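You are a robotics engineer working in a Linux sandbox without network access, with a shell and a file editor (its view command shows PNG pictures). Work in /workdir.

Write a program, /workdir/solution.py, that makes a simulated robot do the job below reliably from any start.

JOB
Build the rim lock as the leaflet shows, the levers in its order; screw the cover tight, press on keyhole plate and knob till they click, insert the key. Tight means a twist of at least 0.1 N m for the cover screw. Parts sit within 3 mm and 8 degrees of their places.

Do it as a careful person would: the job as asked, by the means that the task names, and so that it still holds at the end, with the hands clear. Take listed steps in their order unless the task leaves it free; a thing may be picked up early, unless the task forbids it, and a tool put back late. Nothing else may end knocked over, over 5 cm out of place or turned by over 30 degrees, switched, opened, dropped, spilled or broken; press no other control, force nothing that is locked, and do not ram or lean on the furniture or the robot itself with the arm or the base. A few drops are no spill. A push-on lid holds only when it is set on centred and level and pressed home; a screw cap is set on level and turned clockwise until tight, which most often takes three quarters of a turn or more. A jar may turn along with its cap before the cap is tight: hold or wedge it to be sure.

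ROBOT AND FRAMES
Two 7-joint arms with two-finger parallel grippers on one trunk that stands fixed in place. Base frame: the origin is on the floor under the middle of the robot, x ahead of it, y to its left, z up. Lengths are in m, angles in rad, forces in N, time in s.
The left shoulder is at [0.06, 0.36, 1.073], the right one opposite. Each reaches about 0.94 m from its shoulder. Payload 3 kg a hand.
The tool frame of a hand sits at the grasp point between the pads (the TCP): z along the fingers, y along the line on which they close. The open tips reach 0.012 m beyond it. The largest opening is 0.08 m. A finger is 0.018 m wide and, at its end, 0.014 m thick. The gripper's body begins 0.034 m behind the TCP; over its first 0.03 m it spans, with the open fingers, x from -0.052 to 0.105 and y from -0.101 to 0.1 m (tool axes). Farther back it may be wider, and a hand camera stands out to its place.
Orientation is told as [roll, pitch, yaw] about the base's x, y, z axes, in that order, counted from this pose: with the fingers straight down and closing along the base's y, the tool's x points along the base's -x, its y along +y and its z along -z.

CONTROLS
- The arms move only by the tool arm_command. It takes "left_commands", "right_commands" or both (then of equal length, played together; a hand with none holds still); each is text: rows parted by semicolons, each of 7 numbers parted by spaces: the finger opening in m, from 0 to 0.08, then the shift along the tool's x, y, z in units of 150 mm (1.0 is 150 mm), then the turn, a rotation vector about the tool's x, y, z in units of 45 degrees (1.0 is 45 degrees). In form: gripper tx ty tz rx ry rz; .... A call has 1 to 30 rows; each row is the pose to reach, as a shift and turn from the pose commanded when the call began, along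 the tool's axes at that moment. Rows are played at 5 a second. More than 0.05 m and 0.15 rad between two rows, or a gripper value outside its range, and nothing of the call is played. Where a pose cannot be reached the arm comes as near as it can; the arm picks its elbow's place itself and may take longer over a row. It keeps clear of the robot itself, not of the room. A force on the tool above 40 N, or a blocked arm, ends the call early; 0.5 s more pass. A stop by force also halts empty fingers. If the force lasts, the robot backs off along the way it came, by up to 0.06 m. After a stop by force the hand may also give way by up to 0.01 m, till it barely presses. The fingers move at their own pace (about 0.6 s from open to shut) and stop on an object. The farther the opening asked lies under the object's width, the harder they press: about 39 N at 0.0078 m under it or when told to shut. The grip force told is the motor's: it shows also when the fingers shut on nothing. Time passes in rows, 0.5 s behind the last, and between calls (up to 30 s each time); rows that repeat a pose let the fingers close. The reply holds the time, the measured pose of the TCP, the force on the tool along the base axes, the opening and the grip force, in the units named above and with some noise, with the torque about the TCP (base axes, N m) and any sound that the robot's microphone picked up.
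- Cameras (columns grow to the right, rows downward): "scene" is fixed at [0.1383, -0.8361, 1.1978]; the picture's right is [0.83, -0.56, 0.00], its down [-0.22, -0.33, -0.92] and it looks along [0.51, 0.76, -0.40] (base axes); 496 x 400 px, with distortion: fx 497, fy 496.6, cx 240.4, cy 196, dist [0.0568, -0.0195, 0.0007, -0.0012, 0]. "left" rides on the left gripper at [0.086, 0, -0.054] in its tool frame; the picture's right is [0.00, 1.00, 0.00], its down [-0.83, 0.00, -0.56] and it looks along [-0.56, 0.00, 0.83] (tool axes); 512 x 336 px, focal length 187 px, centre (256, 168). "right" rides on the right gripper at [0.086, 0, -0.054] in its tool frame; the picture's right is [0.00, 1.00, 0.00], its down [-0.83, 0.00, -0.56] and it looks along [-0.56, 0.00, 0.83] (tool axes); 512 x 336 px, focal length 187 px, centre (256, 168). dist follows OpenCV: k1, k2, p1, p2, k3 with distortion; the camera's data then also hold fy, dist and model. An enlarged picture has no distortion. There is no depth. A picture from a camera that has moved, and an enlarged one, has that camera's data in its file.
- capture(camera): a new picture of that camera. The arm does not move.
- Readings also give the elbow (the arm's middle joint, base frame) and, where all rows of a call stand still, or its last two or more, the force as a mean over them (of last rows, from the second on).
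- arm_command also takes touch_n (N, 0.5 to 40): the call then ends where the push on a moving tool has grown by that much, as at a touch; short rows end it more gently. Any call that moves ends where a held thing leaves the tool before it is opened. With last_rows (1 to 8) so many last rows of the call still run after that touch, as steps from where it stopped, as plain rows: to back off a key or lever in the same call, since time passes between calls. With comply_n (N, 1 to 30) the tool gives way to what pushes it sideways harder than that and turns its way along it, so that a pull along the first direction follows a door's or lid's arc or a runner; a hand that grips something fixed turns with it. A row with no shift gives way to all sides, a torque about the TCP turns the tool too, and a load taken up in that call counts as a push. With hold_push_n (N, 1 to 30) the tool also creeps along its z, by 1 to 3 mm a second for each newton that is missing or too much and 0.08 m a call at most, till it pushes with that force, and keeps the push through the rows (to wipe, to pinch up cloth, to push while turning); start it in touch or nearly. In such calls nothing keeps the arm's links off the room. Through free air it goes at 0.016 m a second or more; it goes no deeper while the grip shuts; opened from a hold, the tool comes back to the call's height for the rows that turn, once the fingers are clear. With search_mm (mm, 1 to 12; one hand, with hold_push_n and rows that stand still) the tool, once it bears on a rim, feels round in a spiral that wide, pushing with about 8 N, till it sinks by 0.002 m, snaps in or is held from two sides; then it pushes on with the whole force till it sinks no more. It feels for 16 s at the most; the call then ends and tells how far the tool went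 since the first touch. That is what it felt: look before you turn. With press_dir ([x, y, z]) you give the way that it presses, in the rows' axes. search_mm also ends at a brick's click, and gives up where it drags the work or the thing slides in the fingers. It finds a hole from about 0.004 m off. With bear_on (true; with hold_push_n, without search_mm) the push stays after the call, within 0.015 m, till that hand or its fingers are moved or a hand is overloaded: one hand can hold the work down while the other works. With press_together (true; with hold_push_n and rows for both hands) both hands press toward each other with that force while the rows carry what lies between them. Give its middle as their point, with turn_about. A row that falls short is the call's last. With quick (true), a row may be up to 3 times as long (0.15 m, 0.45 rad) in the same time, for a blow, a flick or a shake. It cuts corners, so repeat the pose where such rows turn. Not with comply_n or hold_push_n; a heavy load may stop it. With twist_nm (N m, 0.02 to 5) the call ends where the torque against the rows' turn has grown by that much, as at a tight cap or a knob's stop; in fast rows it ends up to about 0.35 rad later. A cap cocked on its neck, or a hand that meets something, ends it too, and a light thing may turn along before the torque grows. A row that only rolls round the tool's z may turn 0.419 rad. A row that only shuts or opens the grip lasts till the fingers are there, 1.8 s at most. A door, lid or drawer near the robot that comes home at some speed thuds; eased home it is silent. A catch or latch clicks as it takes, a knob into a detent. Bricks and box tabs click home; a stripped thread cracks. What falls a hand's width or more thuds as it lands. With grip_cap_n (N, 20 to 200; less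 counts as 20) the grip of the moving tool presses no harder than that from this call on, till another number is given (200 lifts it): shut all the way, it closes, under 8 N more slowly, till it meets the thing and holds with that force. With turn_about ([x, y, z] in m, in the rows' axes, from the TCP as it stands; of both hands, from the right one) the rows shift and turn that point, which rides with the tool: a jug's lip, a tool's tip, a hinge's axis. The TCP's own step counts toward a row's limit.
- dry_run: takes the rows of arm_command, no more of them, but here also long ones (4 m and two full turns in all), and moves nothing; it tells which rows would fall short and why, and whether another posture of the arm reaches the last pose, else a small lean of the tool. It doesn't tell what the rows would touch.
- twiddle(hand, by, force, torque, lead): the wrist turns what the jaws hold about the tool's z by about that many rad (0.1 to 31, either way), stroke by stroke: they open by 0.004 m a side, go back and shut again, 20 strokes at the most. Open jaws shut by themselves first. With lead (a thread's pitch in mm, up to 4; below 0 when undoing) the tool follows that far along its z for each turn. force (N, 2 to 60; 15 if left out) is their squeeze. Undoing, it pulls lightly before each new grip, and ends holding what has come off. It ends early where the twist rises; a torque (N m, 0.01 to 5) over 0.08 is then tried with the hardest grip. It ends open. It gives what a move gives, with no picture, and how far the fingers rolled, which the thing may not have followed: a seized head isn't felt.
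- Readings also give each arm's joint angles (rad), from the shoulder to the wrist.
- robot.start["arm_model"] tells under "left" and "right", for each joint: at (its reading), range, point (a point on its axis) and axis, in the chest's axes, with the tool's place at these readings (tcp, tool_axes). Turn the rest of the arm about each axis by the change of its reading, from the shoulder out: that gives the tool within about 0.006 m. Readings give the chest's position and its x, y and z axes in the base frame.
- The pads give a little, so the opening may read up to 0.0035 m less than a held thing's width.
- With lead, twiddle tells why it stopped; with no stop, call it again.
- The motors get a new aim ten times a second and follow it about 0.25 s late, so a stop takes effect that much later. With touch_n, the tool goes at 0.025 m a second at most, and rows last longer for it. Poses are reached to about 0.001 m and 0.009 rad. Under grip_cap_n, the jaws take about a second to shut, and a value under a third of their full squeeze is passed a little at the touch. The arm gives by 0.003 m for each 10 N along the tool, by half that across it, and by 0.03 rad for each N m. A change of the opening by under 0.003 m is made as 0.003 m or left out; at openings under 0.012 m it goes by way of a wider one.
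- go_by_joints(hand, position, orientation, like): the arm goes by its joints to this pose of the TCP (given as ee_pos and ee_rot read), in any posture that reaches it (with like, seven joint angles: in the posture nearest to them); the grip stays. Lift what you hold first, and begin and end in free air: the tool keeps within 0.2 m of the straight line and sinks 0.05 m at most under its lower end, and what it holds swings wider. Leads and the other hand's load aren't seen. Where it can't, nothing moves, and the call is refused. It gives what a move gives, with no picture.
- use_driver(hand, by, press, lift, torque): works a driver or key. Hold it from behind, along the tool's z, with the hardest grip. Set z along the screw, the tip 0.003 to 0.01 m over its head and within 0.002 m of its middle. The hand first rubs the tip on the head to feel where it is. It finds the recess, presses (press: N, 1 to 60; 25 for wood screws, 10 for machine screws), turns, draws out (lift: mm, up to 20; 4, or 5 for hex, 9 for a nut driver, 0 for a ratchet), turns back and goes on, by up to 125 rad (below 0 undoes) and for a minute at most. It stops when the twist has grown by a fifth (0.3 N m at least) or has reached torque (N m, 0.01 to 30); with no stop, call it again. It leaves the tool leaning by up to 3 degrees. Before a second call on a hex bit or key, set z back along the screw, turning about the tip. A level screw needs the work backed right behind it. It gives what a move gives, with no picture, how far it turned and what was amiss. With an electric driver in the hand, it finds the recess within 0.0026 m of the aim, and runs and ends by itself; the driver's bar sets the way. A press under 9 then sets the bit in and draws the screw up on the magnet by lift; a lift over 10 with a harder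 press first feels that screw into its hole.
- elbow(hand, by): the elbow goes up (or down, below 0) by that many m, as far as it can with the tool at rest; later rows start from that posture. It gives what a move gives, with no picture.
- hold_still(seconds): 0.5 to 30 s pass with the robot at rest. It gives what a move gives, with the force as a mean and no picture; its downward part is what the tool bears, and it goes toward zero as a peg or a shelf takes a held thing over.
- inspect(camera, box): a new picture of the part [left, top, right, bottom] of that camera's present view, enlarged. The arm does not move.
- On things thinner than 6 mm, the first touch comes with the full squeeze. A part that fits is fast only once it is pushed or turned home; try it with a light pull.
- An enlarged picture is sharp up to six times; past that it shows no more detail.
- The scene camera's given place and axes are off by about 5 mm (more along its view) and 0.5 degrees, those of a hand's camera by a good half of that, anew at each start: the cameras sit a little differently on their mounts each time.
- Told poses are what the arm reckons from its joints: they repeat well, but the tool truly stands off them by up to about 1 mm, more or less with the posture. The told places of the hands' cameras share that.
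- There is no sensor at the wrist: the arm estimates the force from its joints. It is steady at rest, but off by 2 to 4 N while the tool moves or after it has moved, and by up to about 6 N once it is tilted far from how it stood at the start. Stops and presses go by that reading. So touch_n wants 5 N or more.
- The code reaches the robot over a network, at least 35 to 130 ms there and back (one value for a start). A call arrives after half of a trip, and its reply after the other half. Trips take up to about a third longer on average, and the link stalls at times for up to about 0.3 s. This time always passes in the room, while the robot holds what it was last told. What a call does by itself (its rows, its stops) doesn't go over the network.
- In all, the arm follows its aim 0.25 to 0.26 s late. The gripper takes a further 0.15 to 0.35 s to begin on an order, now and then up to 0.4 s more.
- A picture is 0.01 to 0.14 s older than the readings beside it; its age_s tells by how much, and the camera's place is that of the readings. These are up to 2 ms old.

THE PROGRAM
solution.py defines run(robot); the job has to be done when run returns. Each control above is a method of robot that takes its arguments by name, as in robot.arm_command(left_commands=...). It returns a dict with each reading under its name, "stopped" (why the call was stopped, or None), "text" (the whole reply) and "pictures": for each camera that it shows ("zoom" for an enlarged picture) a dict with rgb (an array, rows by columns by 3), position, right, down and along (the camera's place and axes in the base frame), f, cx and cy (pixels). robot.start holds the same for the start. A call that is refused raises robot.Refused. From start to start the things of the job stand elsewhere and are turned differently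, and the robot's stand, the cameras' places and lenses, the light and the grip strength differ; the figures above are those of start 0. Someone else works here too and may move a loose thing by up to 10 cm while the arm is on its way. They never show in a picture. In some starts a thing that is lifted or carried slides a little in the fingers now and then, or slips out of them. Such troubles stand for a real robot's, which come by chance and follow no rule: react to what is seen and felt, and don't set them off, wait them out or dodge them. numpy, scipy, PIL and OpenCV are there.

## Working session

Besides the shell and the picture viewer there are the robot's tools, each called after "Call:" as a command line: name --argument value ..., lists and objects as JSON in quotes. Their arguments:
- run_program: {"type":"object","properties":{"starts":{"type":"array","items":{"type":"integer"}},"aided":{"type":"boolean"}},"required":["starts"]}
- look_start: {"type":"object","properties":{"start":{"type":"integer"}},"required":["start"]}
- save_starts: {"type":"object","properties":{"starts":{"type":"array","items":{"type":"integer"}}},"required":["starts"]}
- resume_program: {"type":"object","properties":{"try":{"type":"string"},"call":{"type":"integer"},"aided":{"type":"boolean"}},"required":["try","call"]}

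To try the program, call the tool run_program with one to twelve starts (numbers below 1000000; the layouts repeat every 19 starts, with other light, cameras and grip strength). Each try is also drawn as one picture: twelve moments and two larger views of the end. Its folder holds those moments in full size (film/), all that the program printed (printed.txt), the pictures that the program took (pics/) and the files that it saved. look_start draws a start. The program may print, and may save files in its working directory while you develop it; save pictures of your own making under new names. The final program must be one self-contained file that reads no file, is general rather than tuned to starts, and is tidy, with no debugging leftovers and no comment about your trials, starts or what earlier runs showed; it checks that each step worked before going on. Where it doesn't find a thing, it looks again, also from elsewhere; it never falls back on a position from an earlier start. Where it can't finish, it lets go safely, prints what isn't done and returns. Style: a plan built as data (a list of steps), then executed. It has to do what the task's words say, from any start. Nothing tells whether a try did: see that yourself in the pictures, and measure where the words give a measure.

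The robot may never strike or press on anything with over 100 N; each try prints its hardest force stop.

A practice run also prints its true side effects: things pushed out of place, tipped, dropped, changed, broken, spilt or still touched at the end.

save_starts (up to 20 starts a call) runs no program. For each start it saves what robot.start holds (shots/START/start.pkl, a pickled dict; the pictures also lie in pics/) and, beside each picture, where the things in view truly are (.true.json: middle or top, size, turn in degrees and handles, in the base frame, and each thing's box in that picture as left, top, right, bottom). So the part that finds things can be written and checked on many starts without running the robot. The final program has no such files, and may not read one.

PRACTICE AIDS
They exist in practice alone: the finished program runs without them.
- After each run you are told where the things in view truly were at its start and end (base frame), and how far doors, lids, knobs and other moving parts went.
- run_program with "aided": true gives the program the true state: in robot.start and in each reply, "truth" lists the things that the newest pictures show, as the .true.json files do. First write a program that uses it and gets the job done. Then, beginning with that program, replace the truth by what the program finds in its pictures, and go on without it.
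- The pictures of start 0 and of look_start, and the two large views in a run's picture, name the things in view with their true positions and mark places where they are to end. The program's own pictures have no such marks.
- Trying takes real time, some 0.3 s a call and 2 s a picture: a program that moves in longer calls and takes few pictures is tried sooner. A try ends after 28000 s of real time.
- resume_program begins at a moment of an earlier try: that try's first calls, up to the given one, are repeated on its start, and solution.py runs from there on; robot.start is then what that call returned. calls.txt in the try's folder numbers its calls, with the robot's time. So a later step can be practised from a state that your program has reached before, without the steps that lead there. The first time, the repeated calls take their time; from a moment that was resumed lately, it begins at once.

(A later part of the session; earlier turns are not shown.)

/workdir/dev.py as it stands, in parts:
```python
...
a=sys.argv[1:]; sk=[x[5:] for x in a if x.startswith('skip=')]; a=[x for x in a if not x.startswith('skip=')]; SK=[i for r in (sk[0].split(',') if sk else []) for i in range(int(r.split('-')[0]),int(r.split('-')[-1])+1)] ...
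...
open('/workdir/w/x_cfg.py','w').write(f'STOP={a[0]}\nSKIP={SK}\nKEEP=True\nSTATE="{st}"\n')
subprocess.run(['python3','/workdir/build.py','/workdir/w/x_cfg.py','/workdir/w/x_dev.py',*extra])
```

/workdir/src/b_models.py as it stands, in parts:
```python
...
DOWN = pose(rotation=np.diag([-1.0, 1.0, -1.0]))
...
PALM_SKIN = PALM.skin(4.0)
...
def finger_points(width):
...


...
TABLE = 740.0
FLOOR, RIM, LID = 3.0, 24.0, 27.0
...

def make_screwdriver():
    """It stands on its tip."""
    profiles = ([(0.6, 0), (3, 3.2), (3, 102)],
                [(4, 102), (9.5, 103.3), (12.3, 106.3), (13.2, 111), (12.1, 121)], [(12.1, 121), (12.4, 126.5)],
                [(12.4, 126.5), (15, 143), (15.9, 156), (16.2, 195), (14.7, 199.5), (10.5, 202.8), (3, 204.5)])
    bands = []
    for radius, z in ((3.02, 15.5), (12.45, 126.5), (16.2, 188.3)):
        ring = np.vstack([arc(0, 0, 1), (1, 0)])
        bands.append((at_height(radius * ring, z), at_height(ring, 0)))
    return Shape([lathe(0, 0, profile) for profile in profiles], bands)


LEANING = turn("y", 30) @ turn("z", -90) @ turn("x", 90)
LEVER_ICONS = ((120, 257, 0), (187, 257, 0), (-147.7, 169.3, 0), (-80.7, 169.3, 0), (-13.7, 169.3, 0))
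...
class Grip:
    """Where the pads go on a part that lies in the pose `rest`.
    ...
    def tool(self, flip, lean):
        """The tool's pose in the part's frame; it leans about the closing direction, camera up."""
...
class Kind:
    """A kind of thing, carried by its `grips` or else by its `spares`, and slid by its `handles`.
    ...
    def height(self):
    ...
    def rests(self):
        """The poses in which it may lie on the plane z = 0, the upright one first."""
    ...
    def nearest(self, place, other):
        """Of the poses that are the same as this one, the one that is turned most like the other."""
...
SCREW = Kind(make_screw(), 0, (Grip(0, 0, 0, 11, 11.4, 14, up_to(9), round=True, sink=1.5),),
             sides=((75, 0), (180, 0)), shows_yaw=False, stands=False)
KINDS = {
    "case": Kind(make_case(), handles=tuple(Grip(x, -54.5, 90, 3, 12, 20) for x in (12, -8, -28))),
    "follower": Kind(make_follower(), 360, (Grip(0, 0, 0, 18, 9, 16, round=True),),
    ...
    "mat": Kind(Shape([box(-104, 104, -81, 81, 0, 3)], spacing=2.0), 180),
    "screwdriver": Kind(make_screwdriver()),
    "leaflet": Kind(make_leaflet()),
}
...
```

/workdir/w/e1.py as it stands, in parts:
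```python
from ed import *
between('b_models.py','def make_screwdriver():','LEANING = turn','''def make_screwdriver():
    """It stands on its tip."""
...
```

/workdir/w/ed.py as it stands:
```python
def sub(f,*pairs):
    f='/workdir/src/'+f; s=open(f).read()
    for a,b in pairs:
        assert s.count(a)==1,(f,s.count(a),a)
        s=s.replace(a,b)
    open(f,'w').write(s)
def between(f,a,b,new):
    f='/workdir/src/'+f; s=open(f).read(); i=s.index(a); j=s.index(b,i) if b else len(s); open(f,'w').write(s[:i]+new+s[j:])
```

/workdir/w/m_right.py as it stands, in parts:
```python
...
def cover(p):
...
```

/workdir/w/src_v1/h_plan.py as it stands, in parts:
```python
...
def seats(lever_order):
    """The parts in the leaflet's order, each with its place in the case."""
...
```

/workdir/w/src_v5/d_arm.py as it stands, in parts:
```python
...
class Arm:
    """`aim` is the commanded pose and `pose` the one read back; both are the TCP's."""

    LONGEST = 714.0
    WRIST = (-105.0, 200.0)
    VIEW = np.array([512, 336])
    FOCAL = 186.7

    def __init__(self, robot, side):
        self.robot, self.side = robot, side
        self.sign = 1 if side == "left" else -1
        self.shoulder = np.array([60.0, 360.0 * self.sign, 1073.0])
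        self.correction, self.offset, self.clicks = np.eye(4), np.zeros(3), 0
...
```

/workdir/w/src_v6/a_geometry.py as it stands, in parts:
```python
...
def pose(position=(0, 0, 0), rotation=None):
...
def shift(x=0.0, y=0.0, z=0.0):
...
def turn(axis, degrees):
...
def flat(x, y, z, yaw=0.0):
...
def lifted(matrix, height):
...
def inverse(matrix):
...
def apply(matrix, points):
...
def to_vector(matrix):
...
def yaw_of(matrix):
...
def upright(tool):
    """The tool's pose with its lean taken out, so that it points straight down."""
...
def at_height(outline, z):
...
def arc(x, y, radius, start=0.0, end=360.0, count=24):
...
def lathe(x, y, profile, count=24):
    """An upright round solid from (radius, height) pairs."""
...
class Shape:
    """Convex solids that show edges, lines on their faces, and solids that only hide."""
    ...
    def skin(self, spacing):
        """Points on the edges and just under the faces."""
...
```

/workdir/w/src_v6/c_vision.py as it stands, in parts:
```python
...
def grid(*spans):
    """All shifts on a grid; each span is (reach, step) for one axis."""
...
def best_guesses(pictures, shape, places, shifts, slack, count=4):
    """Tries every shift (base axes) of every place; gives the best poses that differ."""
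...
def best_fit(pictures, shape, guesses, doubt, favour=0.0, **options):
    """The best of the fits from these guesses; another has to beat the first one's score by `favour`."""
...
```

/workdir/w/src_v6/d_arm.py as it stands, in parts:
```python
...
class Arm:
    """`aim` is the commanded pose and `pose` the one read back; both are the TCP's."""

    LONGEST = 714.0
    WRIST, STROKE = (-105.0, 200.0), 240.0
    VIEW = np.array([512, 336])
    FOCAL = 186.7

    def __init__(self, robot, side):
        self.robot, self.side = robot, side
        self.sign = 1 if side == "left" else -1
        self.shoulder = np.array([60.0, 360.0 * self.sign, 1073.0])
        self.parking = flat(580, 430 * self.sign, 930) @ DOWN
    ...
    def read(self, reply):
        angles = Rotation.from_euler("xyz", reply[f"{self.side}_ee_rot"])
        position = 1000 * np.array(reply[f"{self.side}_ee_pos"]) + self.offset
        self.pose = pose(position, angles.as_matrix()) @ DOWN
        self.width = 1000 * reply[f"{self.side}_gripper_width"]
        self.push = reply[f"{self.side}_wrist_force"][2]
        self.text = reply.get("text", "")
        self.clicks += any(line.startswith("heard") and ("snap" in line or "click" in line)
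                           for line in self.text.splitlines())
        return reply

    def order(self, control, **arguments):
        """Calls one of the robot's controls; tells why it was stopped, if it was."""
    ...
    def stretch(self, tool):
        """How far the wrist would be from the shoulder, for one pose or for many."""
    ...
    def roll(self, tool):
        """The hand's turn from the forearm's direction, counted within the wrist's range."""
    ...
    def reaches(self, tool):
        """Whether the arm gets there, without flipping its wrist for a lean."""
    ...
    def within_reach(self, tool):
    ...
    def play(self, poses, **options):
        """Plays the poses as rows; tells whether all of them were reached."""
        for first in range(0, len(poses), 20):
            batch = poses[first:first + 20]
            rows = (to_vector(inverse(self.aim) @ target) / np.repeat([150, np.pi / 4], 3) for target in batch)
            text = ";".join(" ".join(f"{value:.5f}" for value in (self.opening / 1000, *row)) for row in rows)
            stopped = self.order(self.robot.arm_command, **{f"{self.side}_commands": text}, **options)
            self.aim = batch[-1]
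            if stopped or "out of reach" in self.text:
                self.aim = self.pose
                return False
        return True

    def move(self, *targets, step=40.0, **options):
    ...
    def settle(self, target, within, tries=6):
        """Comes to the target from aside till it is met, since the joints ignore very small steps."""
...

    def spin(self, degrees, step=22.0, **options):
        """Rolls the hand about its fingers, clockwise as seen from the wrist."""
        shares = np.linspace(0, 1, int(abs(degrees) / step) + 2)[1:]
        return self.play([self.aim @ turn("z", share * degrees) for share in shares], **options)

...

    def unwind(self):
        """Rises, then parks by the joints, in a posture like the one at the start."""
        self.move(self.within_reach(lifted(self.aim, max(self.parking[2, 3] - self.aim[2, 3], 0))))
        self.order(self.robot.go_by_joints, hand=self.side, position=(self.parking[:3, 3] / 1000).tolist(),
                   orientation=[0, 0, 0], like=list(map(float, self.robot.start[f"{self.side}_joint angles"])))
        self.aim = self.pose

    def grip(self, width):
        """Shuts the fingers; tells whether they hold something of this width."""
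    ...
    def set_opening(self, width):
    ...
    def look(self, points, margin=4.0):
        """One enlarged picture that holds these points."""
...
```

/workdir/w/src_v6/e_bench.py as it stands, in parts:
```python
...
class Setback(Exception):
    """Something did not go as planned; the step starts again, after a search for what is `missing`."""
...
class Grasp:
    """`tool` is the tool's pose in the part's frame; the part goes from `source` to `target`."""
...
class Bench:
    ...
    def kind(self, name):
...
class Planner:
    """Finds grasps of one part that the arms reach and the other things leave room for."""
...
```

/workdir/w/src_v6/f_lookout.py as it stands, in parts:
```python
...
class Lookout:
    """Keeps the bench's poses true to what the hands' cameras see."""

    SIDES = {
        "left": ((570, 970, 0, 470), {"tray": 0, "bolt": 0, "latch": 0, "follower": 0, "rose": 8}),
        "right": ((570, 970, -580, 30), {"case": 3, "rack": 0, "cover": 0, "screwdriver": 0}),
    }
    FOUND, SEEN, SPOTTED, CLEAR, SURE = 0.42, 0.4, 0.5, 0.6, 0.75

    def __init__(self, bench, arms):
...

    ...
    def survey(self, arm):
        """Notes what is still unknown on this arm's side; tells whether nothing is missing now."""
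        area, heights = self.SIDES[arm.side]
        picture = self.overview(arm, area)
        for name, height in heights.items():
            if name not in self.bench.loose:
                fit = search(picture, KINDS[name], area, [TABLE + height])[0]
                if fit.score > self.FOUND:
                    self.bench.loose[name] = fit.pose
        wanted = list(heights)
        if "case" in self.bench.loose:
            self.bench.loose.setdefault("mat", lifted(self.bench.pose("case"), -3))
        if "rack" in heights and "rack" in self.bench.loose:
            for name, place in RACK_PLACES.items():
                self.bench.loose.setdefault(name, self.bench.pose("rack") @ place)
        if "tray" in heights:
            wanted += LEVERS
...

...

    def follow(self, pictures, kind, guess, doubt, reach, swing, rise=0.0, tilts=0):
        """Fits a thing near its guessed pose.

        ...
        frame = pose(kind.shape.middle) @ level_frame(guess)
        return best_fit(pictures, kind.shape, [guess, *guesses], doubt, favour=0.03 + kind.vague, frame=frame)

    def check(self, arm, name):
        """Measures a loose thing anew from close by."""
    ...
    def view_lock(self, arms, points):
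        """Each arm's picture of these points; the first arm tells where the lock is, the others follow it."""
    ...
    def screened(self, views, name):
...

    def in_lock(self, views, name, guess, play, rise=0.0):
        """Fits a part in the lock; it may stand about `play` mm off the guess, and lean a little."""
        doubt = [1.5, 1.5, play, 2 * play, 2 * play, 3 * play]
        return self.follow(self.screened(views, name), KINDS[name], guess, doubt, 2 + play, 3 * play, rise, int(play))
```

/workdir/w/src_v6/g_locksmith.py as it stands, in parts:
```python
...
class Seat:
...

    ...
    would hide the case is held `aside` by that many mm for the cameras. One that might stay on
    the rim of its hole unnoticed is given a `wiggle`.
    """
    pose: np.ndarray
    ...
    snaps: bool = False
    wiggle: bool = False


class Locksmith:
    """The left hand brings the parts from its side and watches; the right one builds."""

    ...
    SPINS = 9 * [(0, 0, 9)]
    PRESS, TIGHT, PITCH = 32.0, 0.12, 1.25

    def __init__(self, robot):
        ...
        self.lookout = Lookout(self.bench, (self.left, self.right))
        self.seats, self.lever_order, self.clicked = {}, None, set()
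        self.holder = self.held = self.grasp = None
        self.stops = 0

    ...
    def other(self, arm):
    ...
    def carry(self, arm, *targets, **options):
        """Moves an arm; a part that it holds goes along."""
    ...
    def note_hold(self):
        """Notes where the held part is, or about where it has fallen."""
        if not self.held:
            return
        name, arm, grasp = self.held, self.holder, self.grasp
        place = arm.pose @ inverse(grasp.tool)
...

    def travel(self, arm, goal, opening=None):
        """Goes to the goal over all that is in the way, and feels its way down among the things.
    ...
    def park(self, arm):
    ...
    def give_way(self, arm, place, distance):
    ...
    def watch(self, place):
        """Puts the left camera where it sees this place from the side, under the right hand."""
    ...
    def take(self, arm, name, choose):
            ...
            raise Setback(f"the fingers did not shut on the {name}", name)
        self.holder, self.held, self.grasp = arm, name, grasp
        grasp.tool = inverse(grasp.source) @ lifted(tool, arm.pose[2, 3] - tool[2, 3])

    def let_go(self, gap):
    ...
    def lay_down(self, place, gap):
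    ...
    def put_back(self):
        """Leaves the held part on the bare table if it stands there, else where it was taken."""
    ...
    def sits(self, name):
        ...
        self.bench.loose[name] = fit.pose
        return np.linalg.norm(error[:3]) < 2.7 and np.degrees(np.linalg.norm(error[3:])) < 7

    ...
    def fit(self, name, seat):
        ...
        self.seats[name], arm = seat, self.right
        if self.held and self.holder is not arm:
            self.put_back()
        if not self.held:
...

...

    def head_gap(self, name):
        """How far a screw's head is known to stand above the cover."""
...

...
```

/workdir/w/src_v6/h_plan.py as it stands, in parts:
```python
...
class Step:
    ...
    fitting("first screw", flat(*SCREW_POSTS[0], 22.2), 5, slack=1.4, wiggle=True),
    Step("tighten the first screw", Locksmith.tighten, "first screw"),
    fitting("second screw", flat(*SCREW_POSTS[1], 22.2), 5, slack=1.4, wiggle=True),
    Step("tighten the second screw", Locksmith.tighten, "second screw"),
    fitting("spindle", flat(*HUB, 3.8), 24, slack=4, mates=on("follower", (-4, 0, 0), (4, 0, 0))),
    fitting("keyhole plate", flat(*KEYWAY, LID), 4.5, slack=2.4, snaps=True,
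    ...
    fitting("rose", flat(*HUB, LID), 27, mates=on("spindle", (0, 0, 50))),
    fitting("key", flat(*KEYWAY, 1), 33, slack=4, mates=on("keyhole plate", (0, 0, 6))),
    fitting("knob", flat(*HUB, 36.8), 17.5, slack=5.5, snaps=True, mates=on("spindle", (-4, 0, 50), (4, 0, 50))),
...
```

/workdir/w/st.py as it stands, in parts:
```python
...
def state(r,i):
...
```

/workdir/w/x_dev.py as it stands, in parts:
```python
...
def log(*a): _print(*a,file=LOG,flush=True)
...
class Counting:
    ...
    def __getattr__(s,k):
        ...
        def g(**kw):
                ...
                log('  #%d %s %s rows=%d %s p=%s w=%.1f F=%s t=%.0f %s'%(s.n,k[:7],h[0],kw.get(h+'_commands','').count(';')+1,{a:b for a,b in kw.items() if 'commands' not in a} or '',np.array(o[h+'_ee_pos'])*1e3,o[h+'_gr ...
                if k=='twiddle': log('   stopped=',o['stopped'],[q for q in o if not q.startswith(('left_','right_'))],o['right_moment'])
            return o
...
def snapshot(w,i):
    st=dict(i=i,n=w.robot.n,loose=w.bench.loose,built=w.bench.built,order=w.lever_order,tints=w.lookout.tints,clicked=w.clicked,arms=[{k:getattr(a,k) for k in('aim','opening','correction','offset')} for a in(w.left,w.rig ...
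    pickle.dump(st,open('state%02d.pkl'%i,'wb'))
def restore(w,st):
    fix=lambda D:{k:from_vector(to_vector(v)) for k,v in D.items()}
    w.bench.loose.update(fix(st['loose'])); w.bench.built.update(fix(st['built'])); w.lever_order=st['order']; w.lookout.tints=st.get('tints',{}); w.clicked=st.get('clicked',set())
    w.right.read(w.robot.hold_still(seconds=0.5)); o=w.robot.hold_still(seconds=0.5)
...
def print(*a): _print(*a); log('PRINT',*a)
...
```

View /workdir/w/v.png

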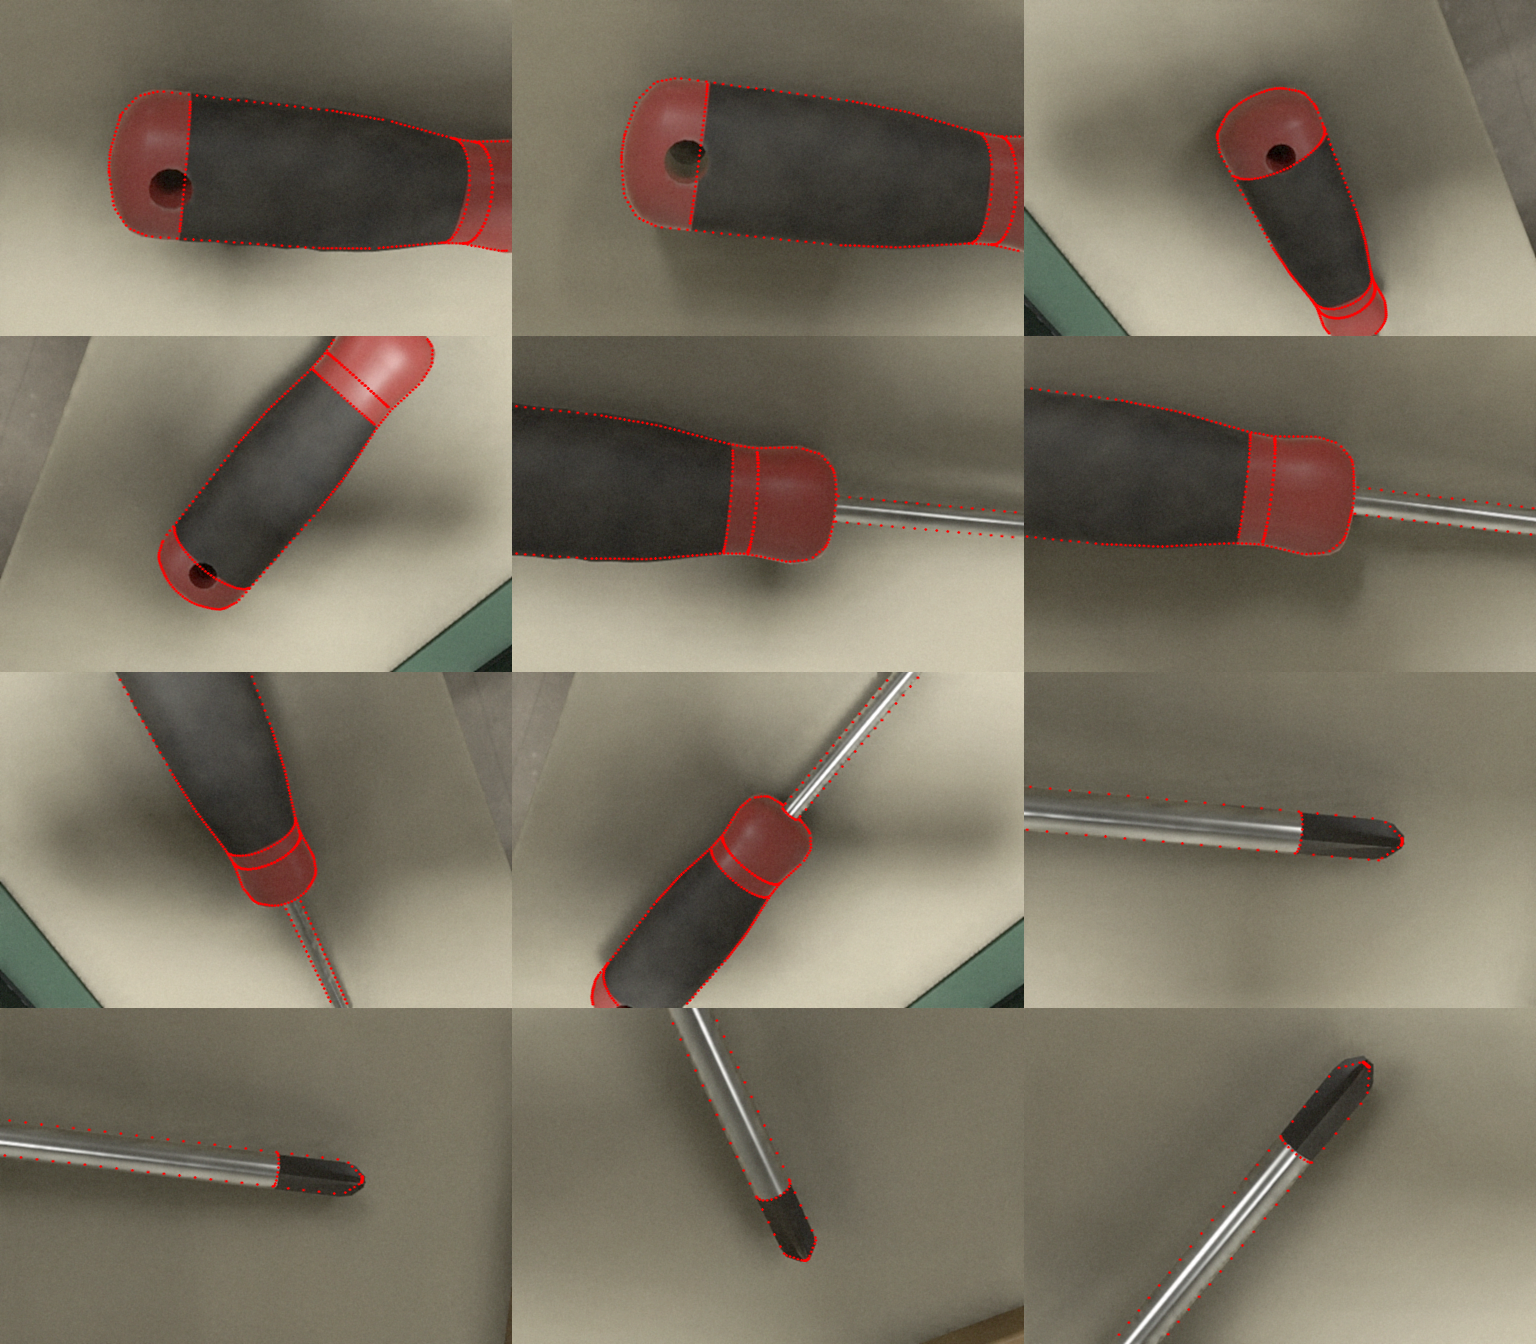

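```bash
cd /workdir/w; cat > e2.py <<'E'
from ed import *
between('b_models.py','def make_screwdriver():','LEANING = turn','''def make_screwdriver():
    """It stands on its tip; its colour changes at three bands."""
    profiles = ([(0.6, 0), (3, 3.2), (3, 106)], [(4, 102), (9.5, 103.3), (12.3, 106.3), (13.2, 111), (11.8, 125)],
                [(11.6, 119), (15, 143), (15.9, 156), (16.2, 195), (14.7, 199.5), (10.5, 202.8), (3, 204.5)])
    ring = np.vstack([arc(0, 0, 1), (1, 0)])
    bands = [(at_height(radius * ring, z), at_height(ring, 0))
             for radius, z in ((3.02, 15.5), (12.7, 126.5), (16.2, 188.3))]
    return Shape([lathe(0, 0, profile) for profile in profiles], bands, spacing=1.5)


''')
sub('b_models.py',('''    "screwdriver": Kind(make_screwdriver()),
''','''    "screwdriver": DRIVER,
'''),('''KINDS = {
''','''DRIVER = Kind(make_screwdriver(), 0, (Grip(0, 0, 0, 25, 108, 117, round=True),),
              sides=((86.4, 0),), shows_yaw=False, stands=False)
KINDS = {
'''))
sub('f_lookout.py',('''        "left": ((570, 970, 0, 470), {"tray": 0, "bolt": 0, "latch": 0, "follower": 0, "rose": 8}),
        "right": ((570, 970, -580, 30), {"case": 3, "rack": 0, "cover": 0, "screwdriver": 0}),
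''','''        "left": ((570, 970, 0, 470),
                 {"tray": pose(), "bolt": pose(), "latch": pose(), "follower": pose(), "rose": shift(z=8)}),
        "right": ((570, 970, -580, 30),
                  {"case": shift(z=3), "rack": pose(), "cover": pose(), "screwdriver": DRIVER.rests()[1]}),
'''),('''        area, heights = self.SIDES[arm.side]''','''        area, rests = self.SIDES[arm.side]'''),
('''        for name, height in heights.items():''','''        for name, rest in rests.items():'''),
('''area, [TABLE + height])[0]''','''area, [TABLE], [rest])[0]'''),
('''wanted = list(heights)''','''wanted = list(rests)'''),('''if "rack" in heights and''','''if "rack" in rests and'''),('''if "tray" in heights:''','''if "tray" in rests:'''),
('''    def follow(self, pictures, kind, guess, doubt, reach, swing, rise=0.0, tilts=0):''','''    def follow(self, pictures, kind, guess, doubt, reach, swing, rise=0.0, tilts=0, prior=None):'''),
('''        return best_fit(pictures, kind.shape, [guess, *guesses], doubt, favour=0.03 + kind.vague, frame=frame)''',
'''        return best_fit(pictures, kind.shape, [guess, *guesses], doubt, 0.03 + kind.vague, frame=frame, prior=prior)'''),
('''        return self.follow(self.screened(views, name), KINDS[name], guess, doubt, 2 + play, 3 * play, rise, int(play))''',
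'''        return self.follow(self.screened(views, name), KINDS[name], guess, doubt, 2 + play, 3 * play, rise, int(play),
                           None if rise else guess)'''),
('''    def in_lock(self''','''    def driver_in_hand(self, views, tool, grasp, swing):
        """Fits the held screwdriver, which may have swung by so many degrees; its far end shifts much with that."""
        pictures, guess = self.screened(views, "screwdriver"), tool @ inverse(grasp.tool)
        places = [tool @ turn("y", angle) @ inverse(grasp.tool) for angle, _, _ in grid((swing, 2))]
        guesses = best_guesses(pictures, DRIVER.shape, places, grid((10, 1), (10, 1), (10, 1)), 1.0, 3)
        return best_fit(pictures, DRIVER.shape, [guess, *guesses], [2, 1, 2, 1.5, 4, 1.5], 0.03,
                        frame=grasp.tool, prior=guess)

    def in_lock(self'''))
between('d_arm.py','    def spin(self','    def unwind(self','''    def drive(self, turns, twist):
        """Works the held screwdriver; tells whether the screw has stopped it by this twist (N m)."""
        stopped = self.order(self.robot.use_driver, hand=self.side, by=2 * np.pi * turns, press=10, lift=4,
                             torque=twist)
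        self.aim = self.pose
        return bool(stopped)

''')
sub('d_arm.py',('WRIST, STROKE = (-105.0, 200.0), 240.0','WRIST = (-105.0, 200.0)'),
('''        for first in range(0, len(poses), 20):
''','''        if np.linalg.norm((self.aim - self.pose)[:3, 3]) > 5 + 0.4 * self.load:
            self.aim = self.pose
        for first in range(0, len(poses), 20):
'''),('''        self.push = reply[f"{self.side}_wrist_force"][2]
''','''        force = reply[f"{self.side}_wrist_force"]
        self.push, self.load = force[2], np.linalg.norm(force)
'''))
between('g_locksmith.py','    def head_gap(self',None,'''    # -- driving screws

    def see_driver(self, views, swing):
        fit = self.lookout.driver_in_hand(views, self.holder.pose, self.grasp, swing)
        if fit.share < self.lookout.SEEN:
            raise Setback("the screwdriver does not show in the hand")
        self.grasp.tool = inverse(fit.pose) @ self.holder.pose
        self.note_hold()
        return fit.pose

    def pass_driver(self):
        """Hands the screwdriver to the other hand in the air."""
        giver, taker, grasp = self.holder, self.other(self.holder), self.grasp
        hold, width = self.HOLDS[taker.side]
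        self.give_way(taker, self.OFFERED @ hold, 200)
        offered = DRIVER.nearest(self.OFFERED, self.OFFERED @ self.HOLDS[giver.side][0] @ inverse(grasp.tool))
        self.travel(giver, offered @ grasp.tool)
        self.travel(taker, self.OFFERED @ hold @ shift(z=-55), width + 16)
        views = [(arm, arm.look(apply(offered, DRIVER.shape.corners), 10)) for arm in (giver, taker)]
        place = DRIVER.nearest(self.see_driver(views, 14), self.OFFERED)
        taker.move(place @ hold @ shift(z=-45))
        taken = taker.move(place @ hold, step=5, touch_n=8) and taker.grip(width)
        if taken:
            self.holder, grasp.tool = taker, inverse(place) @ taker.pose
        free = self.other(self.holder)
        free.set_opening(50)
        free.move(free.aim @ shift(z=-70), step=15)
        giver.read(self.robot.hold_still(seconds=0.5))
        self.note_hold()
        if not taken:
            raise Setback(f"the {taker.side} hand did not get the screwdriver")

    def move_driver(self, place):
        """Lays the screwdriver in this place, with either hand."""
        for arm in (self.left, self.right):
            def choose():
                return next(Planner(self.bench, "screwdriver").grasps(arm, self.bench.pose("screwdriver"), place), None)

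            if choose():
                self.park(self.other(arm))
                self.take(arm, "screwdriver", choose)
                return self.lay_down(place, 8)
        raise Setback("no way to take the screwdriver", "screwdriver")

    def take_driver(self):
        """Gets the screwdriver into the right hand from behind; the left one picks it up for that."""
        def choose():
            grasps = Planner(self.bench, "screwdriver").grasps(self.left, self.bench.pose("screwdriver"), None)
            return next((grasp for grasp in grasps if grasp.tool[2, 0] < 0 and 0.2 < grasp.tool[2, 2] < 0.5), None)

        if self.held != "screwdriver":
            self.put_back()
            if not choose():
                self.move_driver(self.driver_place)
            self.park(self.right)
            self.take(self.left, "screwdriver", choose)
            if self.driver_place is None:
                self.driver_place = self.grasp.source
        if self.holder is self.left:
            self.pass_driver()

    def return_driver(self):
        """Lays the screwdriver back where it was first taken, and looks whether it lies there."""
        if self.held == "screwdriver":
            if self.holder is self.right:
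                self.pass_driver()
            self.park(self.right)
            self.lay_down(DRIVER.nearest(self.driver_place, self.driver_place @ self.HOLDS["left"][0]
                                         @ inverse(self.grasp.tool)), 8)

    def head_gap(self, name):
        """How far a screw's head is known to stand above the cover."""
        return self.bench.built[name][2, 3] + 11 - LID

    def over_head(self, name, height):
        """The upright pose of the right hand that puts the screwdriver's tip so high over a screw's head."""
        tip = apply(self.bench.pose(name), (0, 0, SCREW.height() + height))
        return pose(tip) @ DOWN @ pose(-inverse(self.grasp.tool)[:3, 3])

    def view_screw(self, name):
        """Measures the screwdriver's tip from over a screw, and how high that stands."""
        arm, seat = self.right, self.bench.built[name]
        self.travel(arm, self.over_head(name, 16))
        self.watch(self.bench.pose(name))
        points = apply(self.bench.pose(name), lathe(0, 0, [(10, 8), (10, 55)]))
        views = self.lookout.view_lock((arm, self.left), points)
        self.see_driver(views, 0)
        fit = self.lookout.in_lock(views, name, self.bench.pose("case") @ shift(*seat[:2, 3], 19.5), 0.9, 4.5)
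        if fit.share < self.lookout.SEEN:
            self.bench.loose[name] = self.bench.pose("case") @ self.bench.built.pop(name)
            raise Setback(f"the {name} does not show in its place", name)
        self.bench.built[name] = shift(*seat[:2, 3], (inverse(self.bench.pose("case")) @ fit.pose)[2, 3])

    def tighten(self, name):
        """Drives a screw till it stands the twist, then looks whether its head is on the cover."""
        arm = self.right
        if name not in self.bench.built:
            self.fit(name, self.seats[name])
        self.take_driver()
        self.view_screw(name)
        self.carry(arm, self.over_head(name, 9), step=8)
        arm.settle(self.over_head(name, 6), 0.4, 3)
        firm = arm.drive(max(self.head_gap(name), 0) / self.PITCH + 2, self.TIGHT)
        self.carry(arm, lifted(arm.aim, 20), step=8)
        self.view_screw(name)
        if not firm or self.head_gap(name) > 0.9:
            raise Setback(f"the {name} is not tight yet")
''')
sub('g_locksmith.py',('''    PRESS, TIGHT, PITCH = 32.0, 0.12, 1.25
''','''    PRESS, TIGHT, PITCH = 32.0, 0.25, 1.25
    OFFERED = shift(635, 20, TABLE + 60) @ turn("x", 40)
    HOLDS = {"left": (shift(z=117) @ turn("x", -105) @ turn("z", -90) @ DOWN @ shift(z=-3.5), 25),
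             "right": (shift(z=176) @ DOWN, 32)}
'''),('''        self.holder = self.held = self.grasp = None
''','''        self.holder = self.held = self.grasp = self.driver_place = None
'''),('''        self.holder, self.held, self.grasp = arm, name, grasp
''','''        self.holder, self.held, self.grasp = arm, name, grasp
        grasp.target = grasp.source if grasp.target is None else grasp.target
'''),('''        if not self.held:
            return
        arm, grasp, planner''','''        if self.held in (None, "screwdriver"):
            return self.return_driver()
        arm, grasp, planner'''),
('''        if self.held and self.holder is not arm:
''','''        if self.held != name or self.holder is not arm:
'''),
('''    the rim of its hole unnoticed is given a `wiggle`.
''','''    the rim of its hole unnoticed is given a `wiggle`. Its middle may show `play` mm off.
'''),('''    wiggle: bool = False
''','''    wiggle: bool = False
    play: float = 2.7
'''),('''np.linalg.norm(error[:3]) < 2.7 and''','''np.linalg.norm(error[:3]) < self.seats[name].play and'''))
sub('h_plan.py',('''    Step("tighten the first screw", Locksmith.tighten, "first screw"),
''',''),('''    Step("tighten the second screw", Locksmith.tighten, "second screw"),
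''','''    Step("tighten the first screw", Locksmith.tighten, "first screw"),
    Step("tighten the second screw", Locksmith.tighten, "second screw"),
    Step("put the screwdriver back", Locksmith.return_driver),
'''),('33, slack=4, mates','33, slack=4, play=5.5, mates'))
E
python3 e2.py; cat > t_ho.py <<'E'
from st import *
from scipy.spatial import cKDTree
w=state('032_start36',4); L,R=w.left,w.right; O=w.OFFERED
for a in(L,R):
    T=O@w.HOLDS[a.side][0]; print(a.side,T[:3,3],T[:3,0],T[:3,2],'stretch',a.stretch(T),'roll',a.roll(T),a.roll(upright(T)),a.reaches(T),a.reaches(T@shift(z=-70)))
def pts(a,wd): return apply(O@w.HOLDS[a.side][0],np.vstack([finger_points(wd),PALM_SKIN]))
for wl,wr in((25,48),(50,32),(25,50)): print(wl,wr,cKDTree(pts(L,wl)).query(pts(R,wr))[0].min())
print('palm to driver',[cKDTree(apply(O@w.HOLDS[a.side][0],PALM_SKIN)).query(apply(O,DRIVER.shape.skin(2)))[0].min() for a in (L,R)])
for d in ['032_start%d'%i for i in range(36,48)]+['031_start%d'%i for i in range(29,36)]:
    w=state(d,4); p=w.bench.pose('screwdriver'); P=flat(*apply(p,(116,0,0))[:2],TABLE,yaw_of(p)-90)@DRIVER.rests()[1]; w.bench.loose['screwdriver']=P
    t0=time.time(); g=next((g for g in Planner(w.bench,'screwdriver').grasps(w.left,P,None) if g.tool[2,0]<0 and .2<g.tool[2,2]<.5),None)
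    print(d,g and (g.tool[:3,3],g.tool[2,2].round(2),g.opening,round(w.left.stretch(P@g.tool)),to_vector(inverse(w.HOLDS['left'][0])@g.tool).round(2)),round(time.time()-t0,1))
E
python3 t_ho.py
```

```text
left [635.   -52.03 891.11] [-0.    0.42 -0.91] [ 0.   -0.91 -0.42] stretch 544.4607119142122 roll 125.31865025495824 54.37533576682907 False False
right [635.   -93.13 934.82] [-1.  0.  0.] [ 0.    0.64 -0.77] stretch 503.45330803148386 roll 19.78188770942654 -24.896988540977816 True True
25 48 22.695358325620223
50 32 30.2211906289823
25 50 21.77841030332968
palm to driver [np.float64(20.06100524677421), np.float64(5.588245804286366)]
032_start36 (array([ -0.  ,   5.42, 115.61]), np.float64(0.25), 37, 617, array([-0.06, -0.  , -2.1 , -0.  ,  0.01, -0.  ])) 0.3
032_start37 (array([ -0.  ,   5.42, 115.61]), np.float64(0.25), 37, 621, array([-0.06, -0.  , -2.1 ,  0.  ,  0.01,  0.  ])) 0.3
032_start38 (array([ -0.  ,   5.42, 115.61]), np.float64(0.25), 37, 601, array([-0.06, -0.  , -2.1 , -0.  ,  0.01, -0.  ])) 0.3
032_start39 (array([  0.  ,   5.42, 115.61]), np.float64(0.25), 37, 605, array([-0.06,  0.  , -2.1 ,  0.  ,  0.01,  0.  ])) 0.2
032_start40 (array([  0.  ,   5.42, 115.61]), np.float64(0.25), 37, 607, array([-0.06,  0.  , -2.1 ,  0.  ,  0.01,  0.  ])) 0.2
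032_start41 (array([  0.  ,   5.42, 115.61]), np.float64(0.25), 37, 591, array([-0.06,  0.  , -2.1 ,  0.  ,  0.01,  0.  ])) 0.2
032_start42 (array([  0.  ,   5.42, 115.61]), np.float64(0.25), 37, 601, array([-0.06,  0.  , -2.1 ,  0.  ,  0.01,  0.  ])) 0.2
032_start43 (array([  0.  ,   5.42, 115.61]), np.float64(0.25), 37, 605, array([-0.06,  0.  , -2.1 ,  0.  ,  0.01,  0.  ])) 0.2
032_start44 (array([  0.  ,   5.42, 115.61]), np.float64(0.25), 37, 576, array([-0.06,  0.  , -2.1 ,  0.  ,  0.01,  0.  ])) 0.3
032_start45 (array([ -0.  ,   5.42, 115.61]), np.float64(0.25), 37, 609, array([-0.06, -0.  , -2.1 , -0.  ,  0.01,  0.  ])) 0.2
032_start46 (array([  0.  ,   5.42, 115.61]), np.float64(0.25), 37, 624, array([-0.06,  0.  , -2.1 ,  0.  ,  0.01,  0.  ])) 0.2
032_start47 (array([  0.  ,   5.42, 115.61]), np.float64(0.25), 37, 584, array([-0.06,  0.  , -2.1 ,  0.  ,  0.01,  0.  ])) 0.2
031_start29 (array([ -0.  ,   7.46, 115.09]), np.float64(0.25), 29, 678, array([-0.08, -0.  , -4.2 ,  0.  ,  0.01,  0.  ])) 0.3
031_start30 (array([ -0.  ,   5.42, 115.61]), np.float64(0.25), 37, 586, array([-0.06, -0.  , -2.1 , -0.  ,  0.01, -0.  ])) 0.2
031_start31 (array([ -0.  ,   5.42, 115.61]), np.float64(0.25), 37, 562, array([-0.06, -0.  , -2.1 , -0.  ,  0.01, -0.  ])) 0.3
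031_start32 (array([  0.  ,   5.42, 115.61]), np.float64(0.25), 37, 598, array([-0.06,  0.  , -2.1 ,  0.  ,  0.01,  0.  ])) 0.3
031_start33 (array([ -0.  ,   5.42, 115.61]), np.float64(0.25), 37, 581, array([-0.06, -0.  , -2.1 ,  0.  ,  0.01,  0.  ])) 0.3
031_start34 (array([ -0.  ,   5.42, 115.61]), np.float64(0.25), 37, 584, array([-0.06, -0.  , -2.1 , -0.  ,  0.01,  0.  ])) 0.2
031_start35 (array([  0.  ,   5.42, 115.61]), np.float64(0.25), 37, 600, array([-0.06,  0.  , -2.1 ,  0.  ,  0.01,  0.  ])) 0.2
```

```bash
cd /workdir/w; cat > e3.py <<'E'
from ed import *
between('g_locksmith.py','    def take_driver(self','    def head_gap(self','''    def take_driver(self):
        """Gets the screwdriver into the right hand from behind; the left one picks it up for that."""
        def choose():
            grasps = Planner(self.bench, "screwdriver").grasps(self.left, self.bench.pose("screwdriver"), None)
            return next((grasp for grasp in grasps if grasp.tool[2, 0] < 0 and 0.2 < grasp.tool[2, 2] < 0.5), None)

        if self.held != "screwdriver":
            self.put_back()
            if not choose():
                self.move_driver(self.HANDY)
            self.park(self.right)
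            self.take(self.left, "screwdriver", choose)
        if self.holder is self.left:
            self.pass_driver()

    def lay_driver_down(self):
        if self.holder is self.right:
            self.pass_driver()
        self.park(self.right)
        hold, home = self.HOLDS["left"][0], self.homes["screwdriver"]
        place = home if self.left.reaches(lifted(home @ hold, 60)) else self.HANDY
        self.lay_down(DRIVER.nearest(place, place @ hold @ inverse(self.grasp.tool)), 8)

    def return_driver(self):
        """Lays the screwdriver back where it was first taken, and looks whether it lies there."""
        def strays():
            return np.abs(apply(self.bench.pose("screwdriver") - home, [(0, 0, 0), (0, 0, 200)])).max() > 20

        home = self.homes["screwdriver"]
        self.put_back()
        if strays():
            self.move_driver(home)
        self.park(self.right)
        self.travel(self.left, self.left.within_reach(lifted(home @ self.HOLDS["left"][0], 70)), 50)
        self.lookout.check(self.left, "screwdriver")
        if strays():
            raise Setback("the screwdriver does not lie in its place")

''')
sub('g_locksmith.py',('''    OFFERED = shift(635, 20, TABLE + 60) @ turn("x", 40)
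''','''    OFFERED, HANDY = shift(635, 20, TABLE + 60) @ turn("x", 50), shift(615, 40, TABLE) @ DRIVER.rests()[1]
'''),(' = self.driver_place = None',' = None'),
('self.seats, self.lever_order, self.clicked = {}, None, set()','self.seats, self.homes, self.lever_order, self.clicked = {}, {}, None, set()'),
('''        grasp.target = grasp.source if grasp.target is None else grasp.target
''','''        self.homes.setdefault(name, grasp.source)
        grasp.target = grasp.source if grasp.target is None else grasp.target
'''),('''        if self.held in (None, "screwdriver"):
            return self.return_driver()
''','''        if not self.held:
            return
        if self.held == "screwdriver":
            return self.lay_driver_down()
'''))
E
python3 e3.py; python3 t_ho.py | head -6; cd ..; python3 - <<'E'
s=open('w/x_dev.py').read()
s=s.replace("""                if k=='twiddle': log('   stopped=',o['stopped'],[q for q in o if not q.startswith(('left_','right_'))],o['right_moment'])""","""                if k=='use_driver': log('DRIVER stopped=',o['stopped'],{q:o[q] for q in o if not q.startswith(('left_','right_','chest','text','pictures','truth','stopped'))},o['right_moment'],np.degrees(o['right_ee_rot']),'real',round(time.time()-t0)); log('TEXT',' | '.join(extra))""")
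s=s.replace("clicked=w.clicked,","clicked=w.clicked,homes=w.homes,holder=w.holder and w.holder.side,held=w.held,grasp=w.held and {k:getattr(w.grasp,k) for k in('tool','source','target','opening')},")
s=s.replace("w.clicked=st.get('clicked',set())","w.clicked=st.get('clicked',set()); w.homes=st.get('homes',{})\n    if st.get('held'): w.held=st['held']; w.holder=getattr(w,st['holder']); w.grasp=Grasp(KINDS[w.held].grips[0],**st['grasp'])")
open('w/x_dev.py','w').write(s)
E
python3 dev.py 21 skip=4-14
```

```text
left [635.   -66.76 877.21] [-0.    0.57 -0.82] [ 0.   -0.82 -0.57] stretch 555.1322898747097 roll 116.19946997236991 53.41750585147244 False False
right [ 635.   -114.82  913.13] [-1.  0.  0.] [ 0.    0.77 -0.64] stretch 495.17636811921966 roll 31.59157529556697 -23.093077558860074 True True
25 48 22.695358325620216
50 32 30.22119062898234
25 50 21.778410303329665
palm to driver [np.float64(20.061005246774222), np.float64(5.588245804286436)]
2350 lines
```

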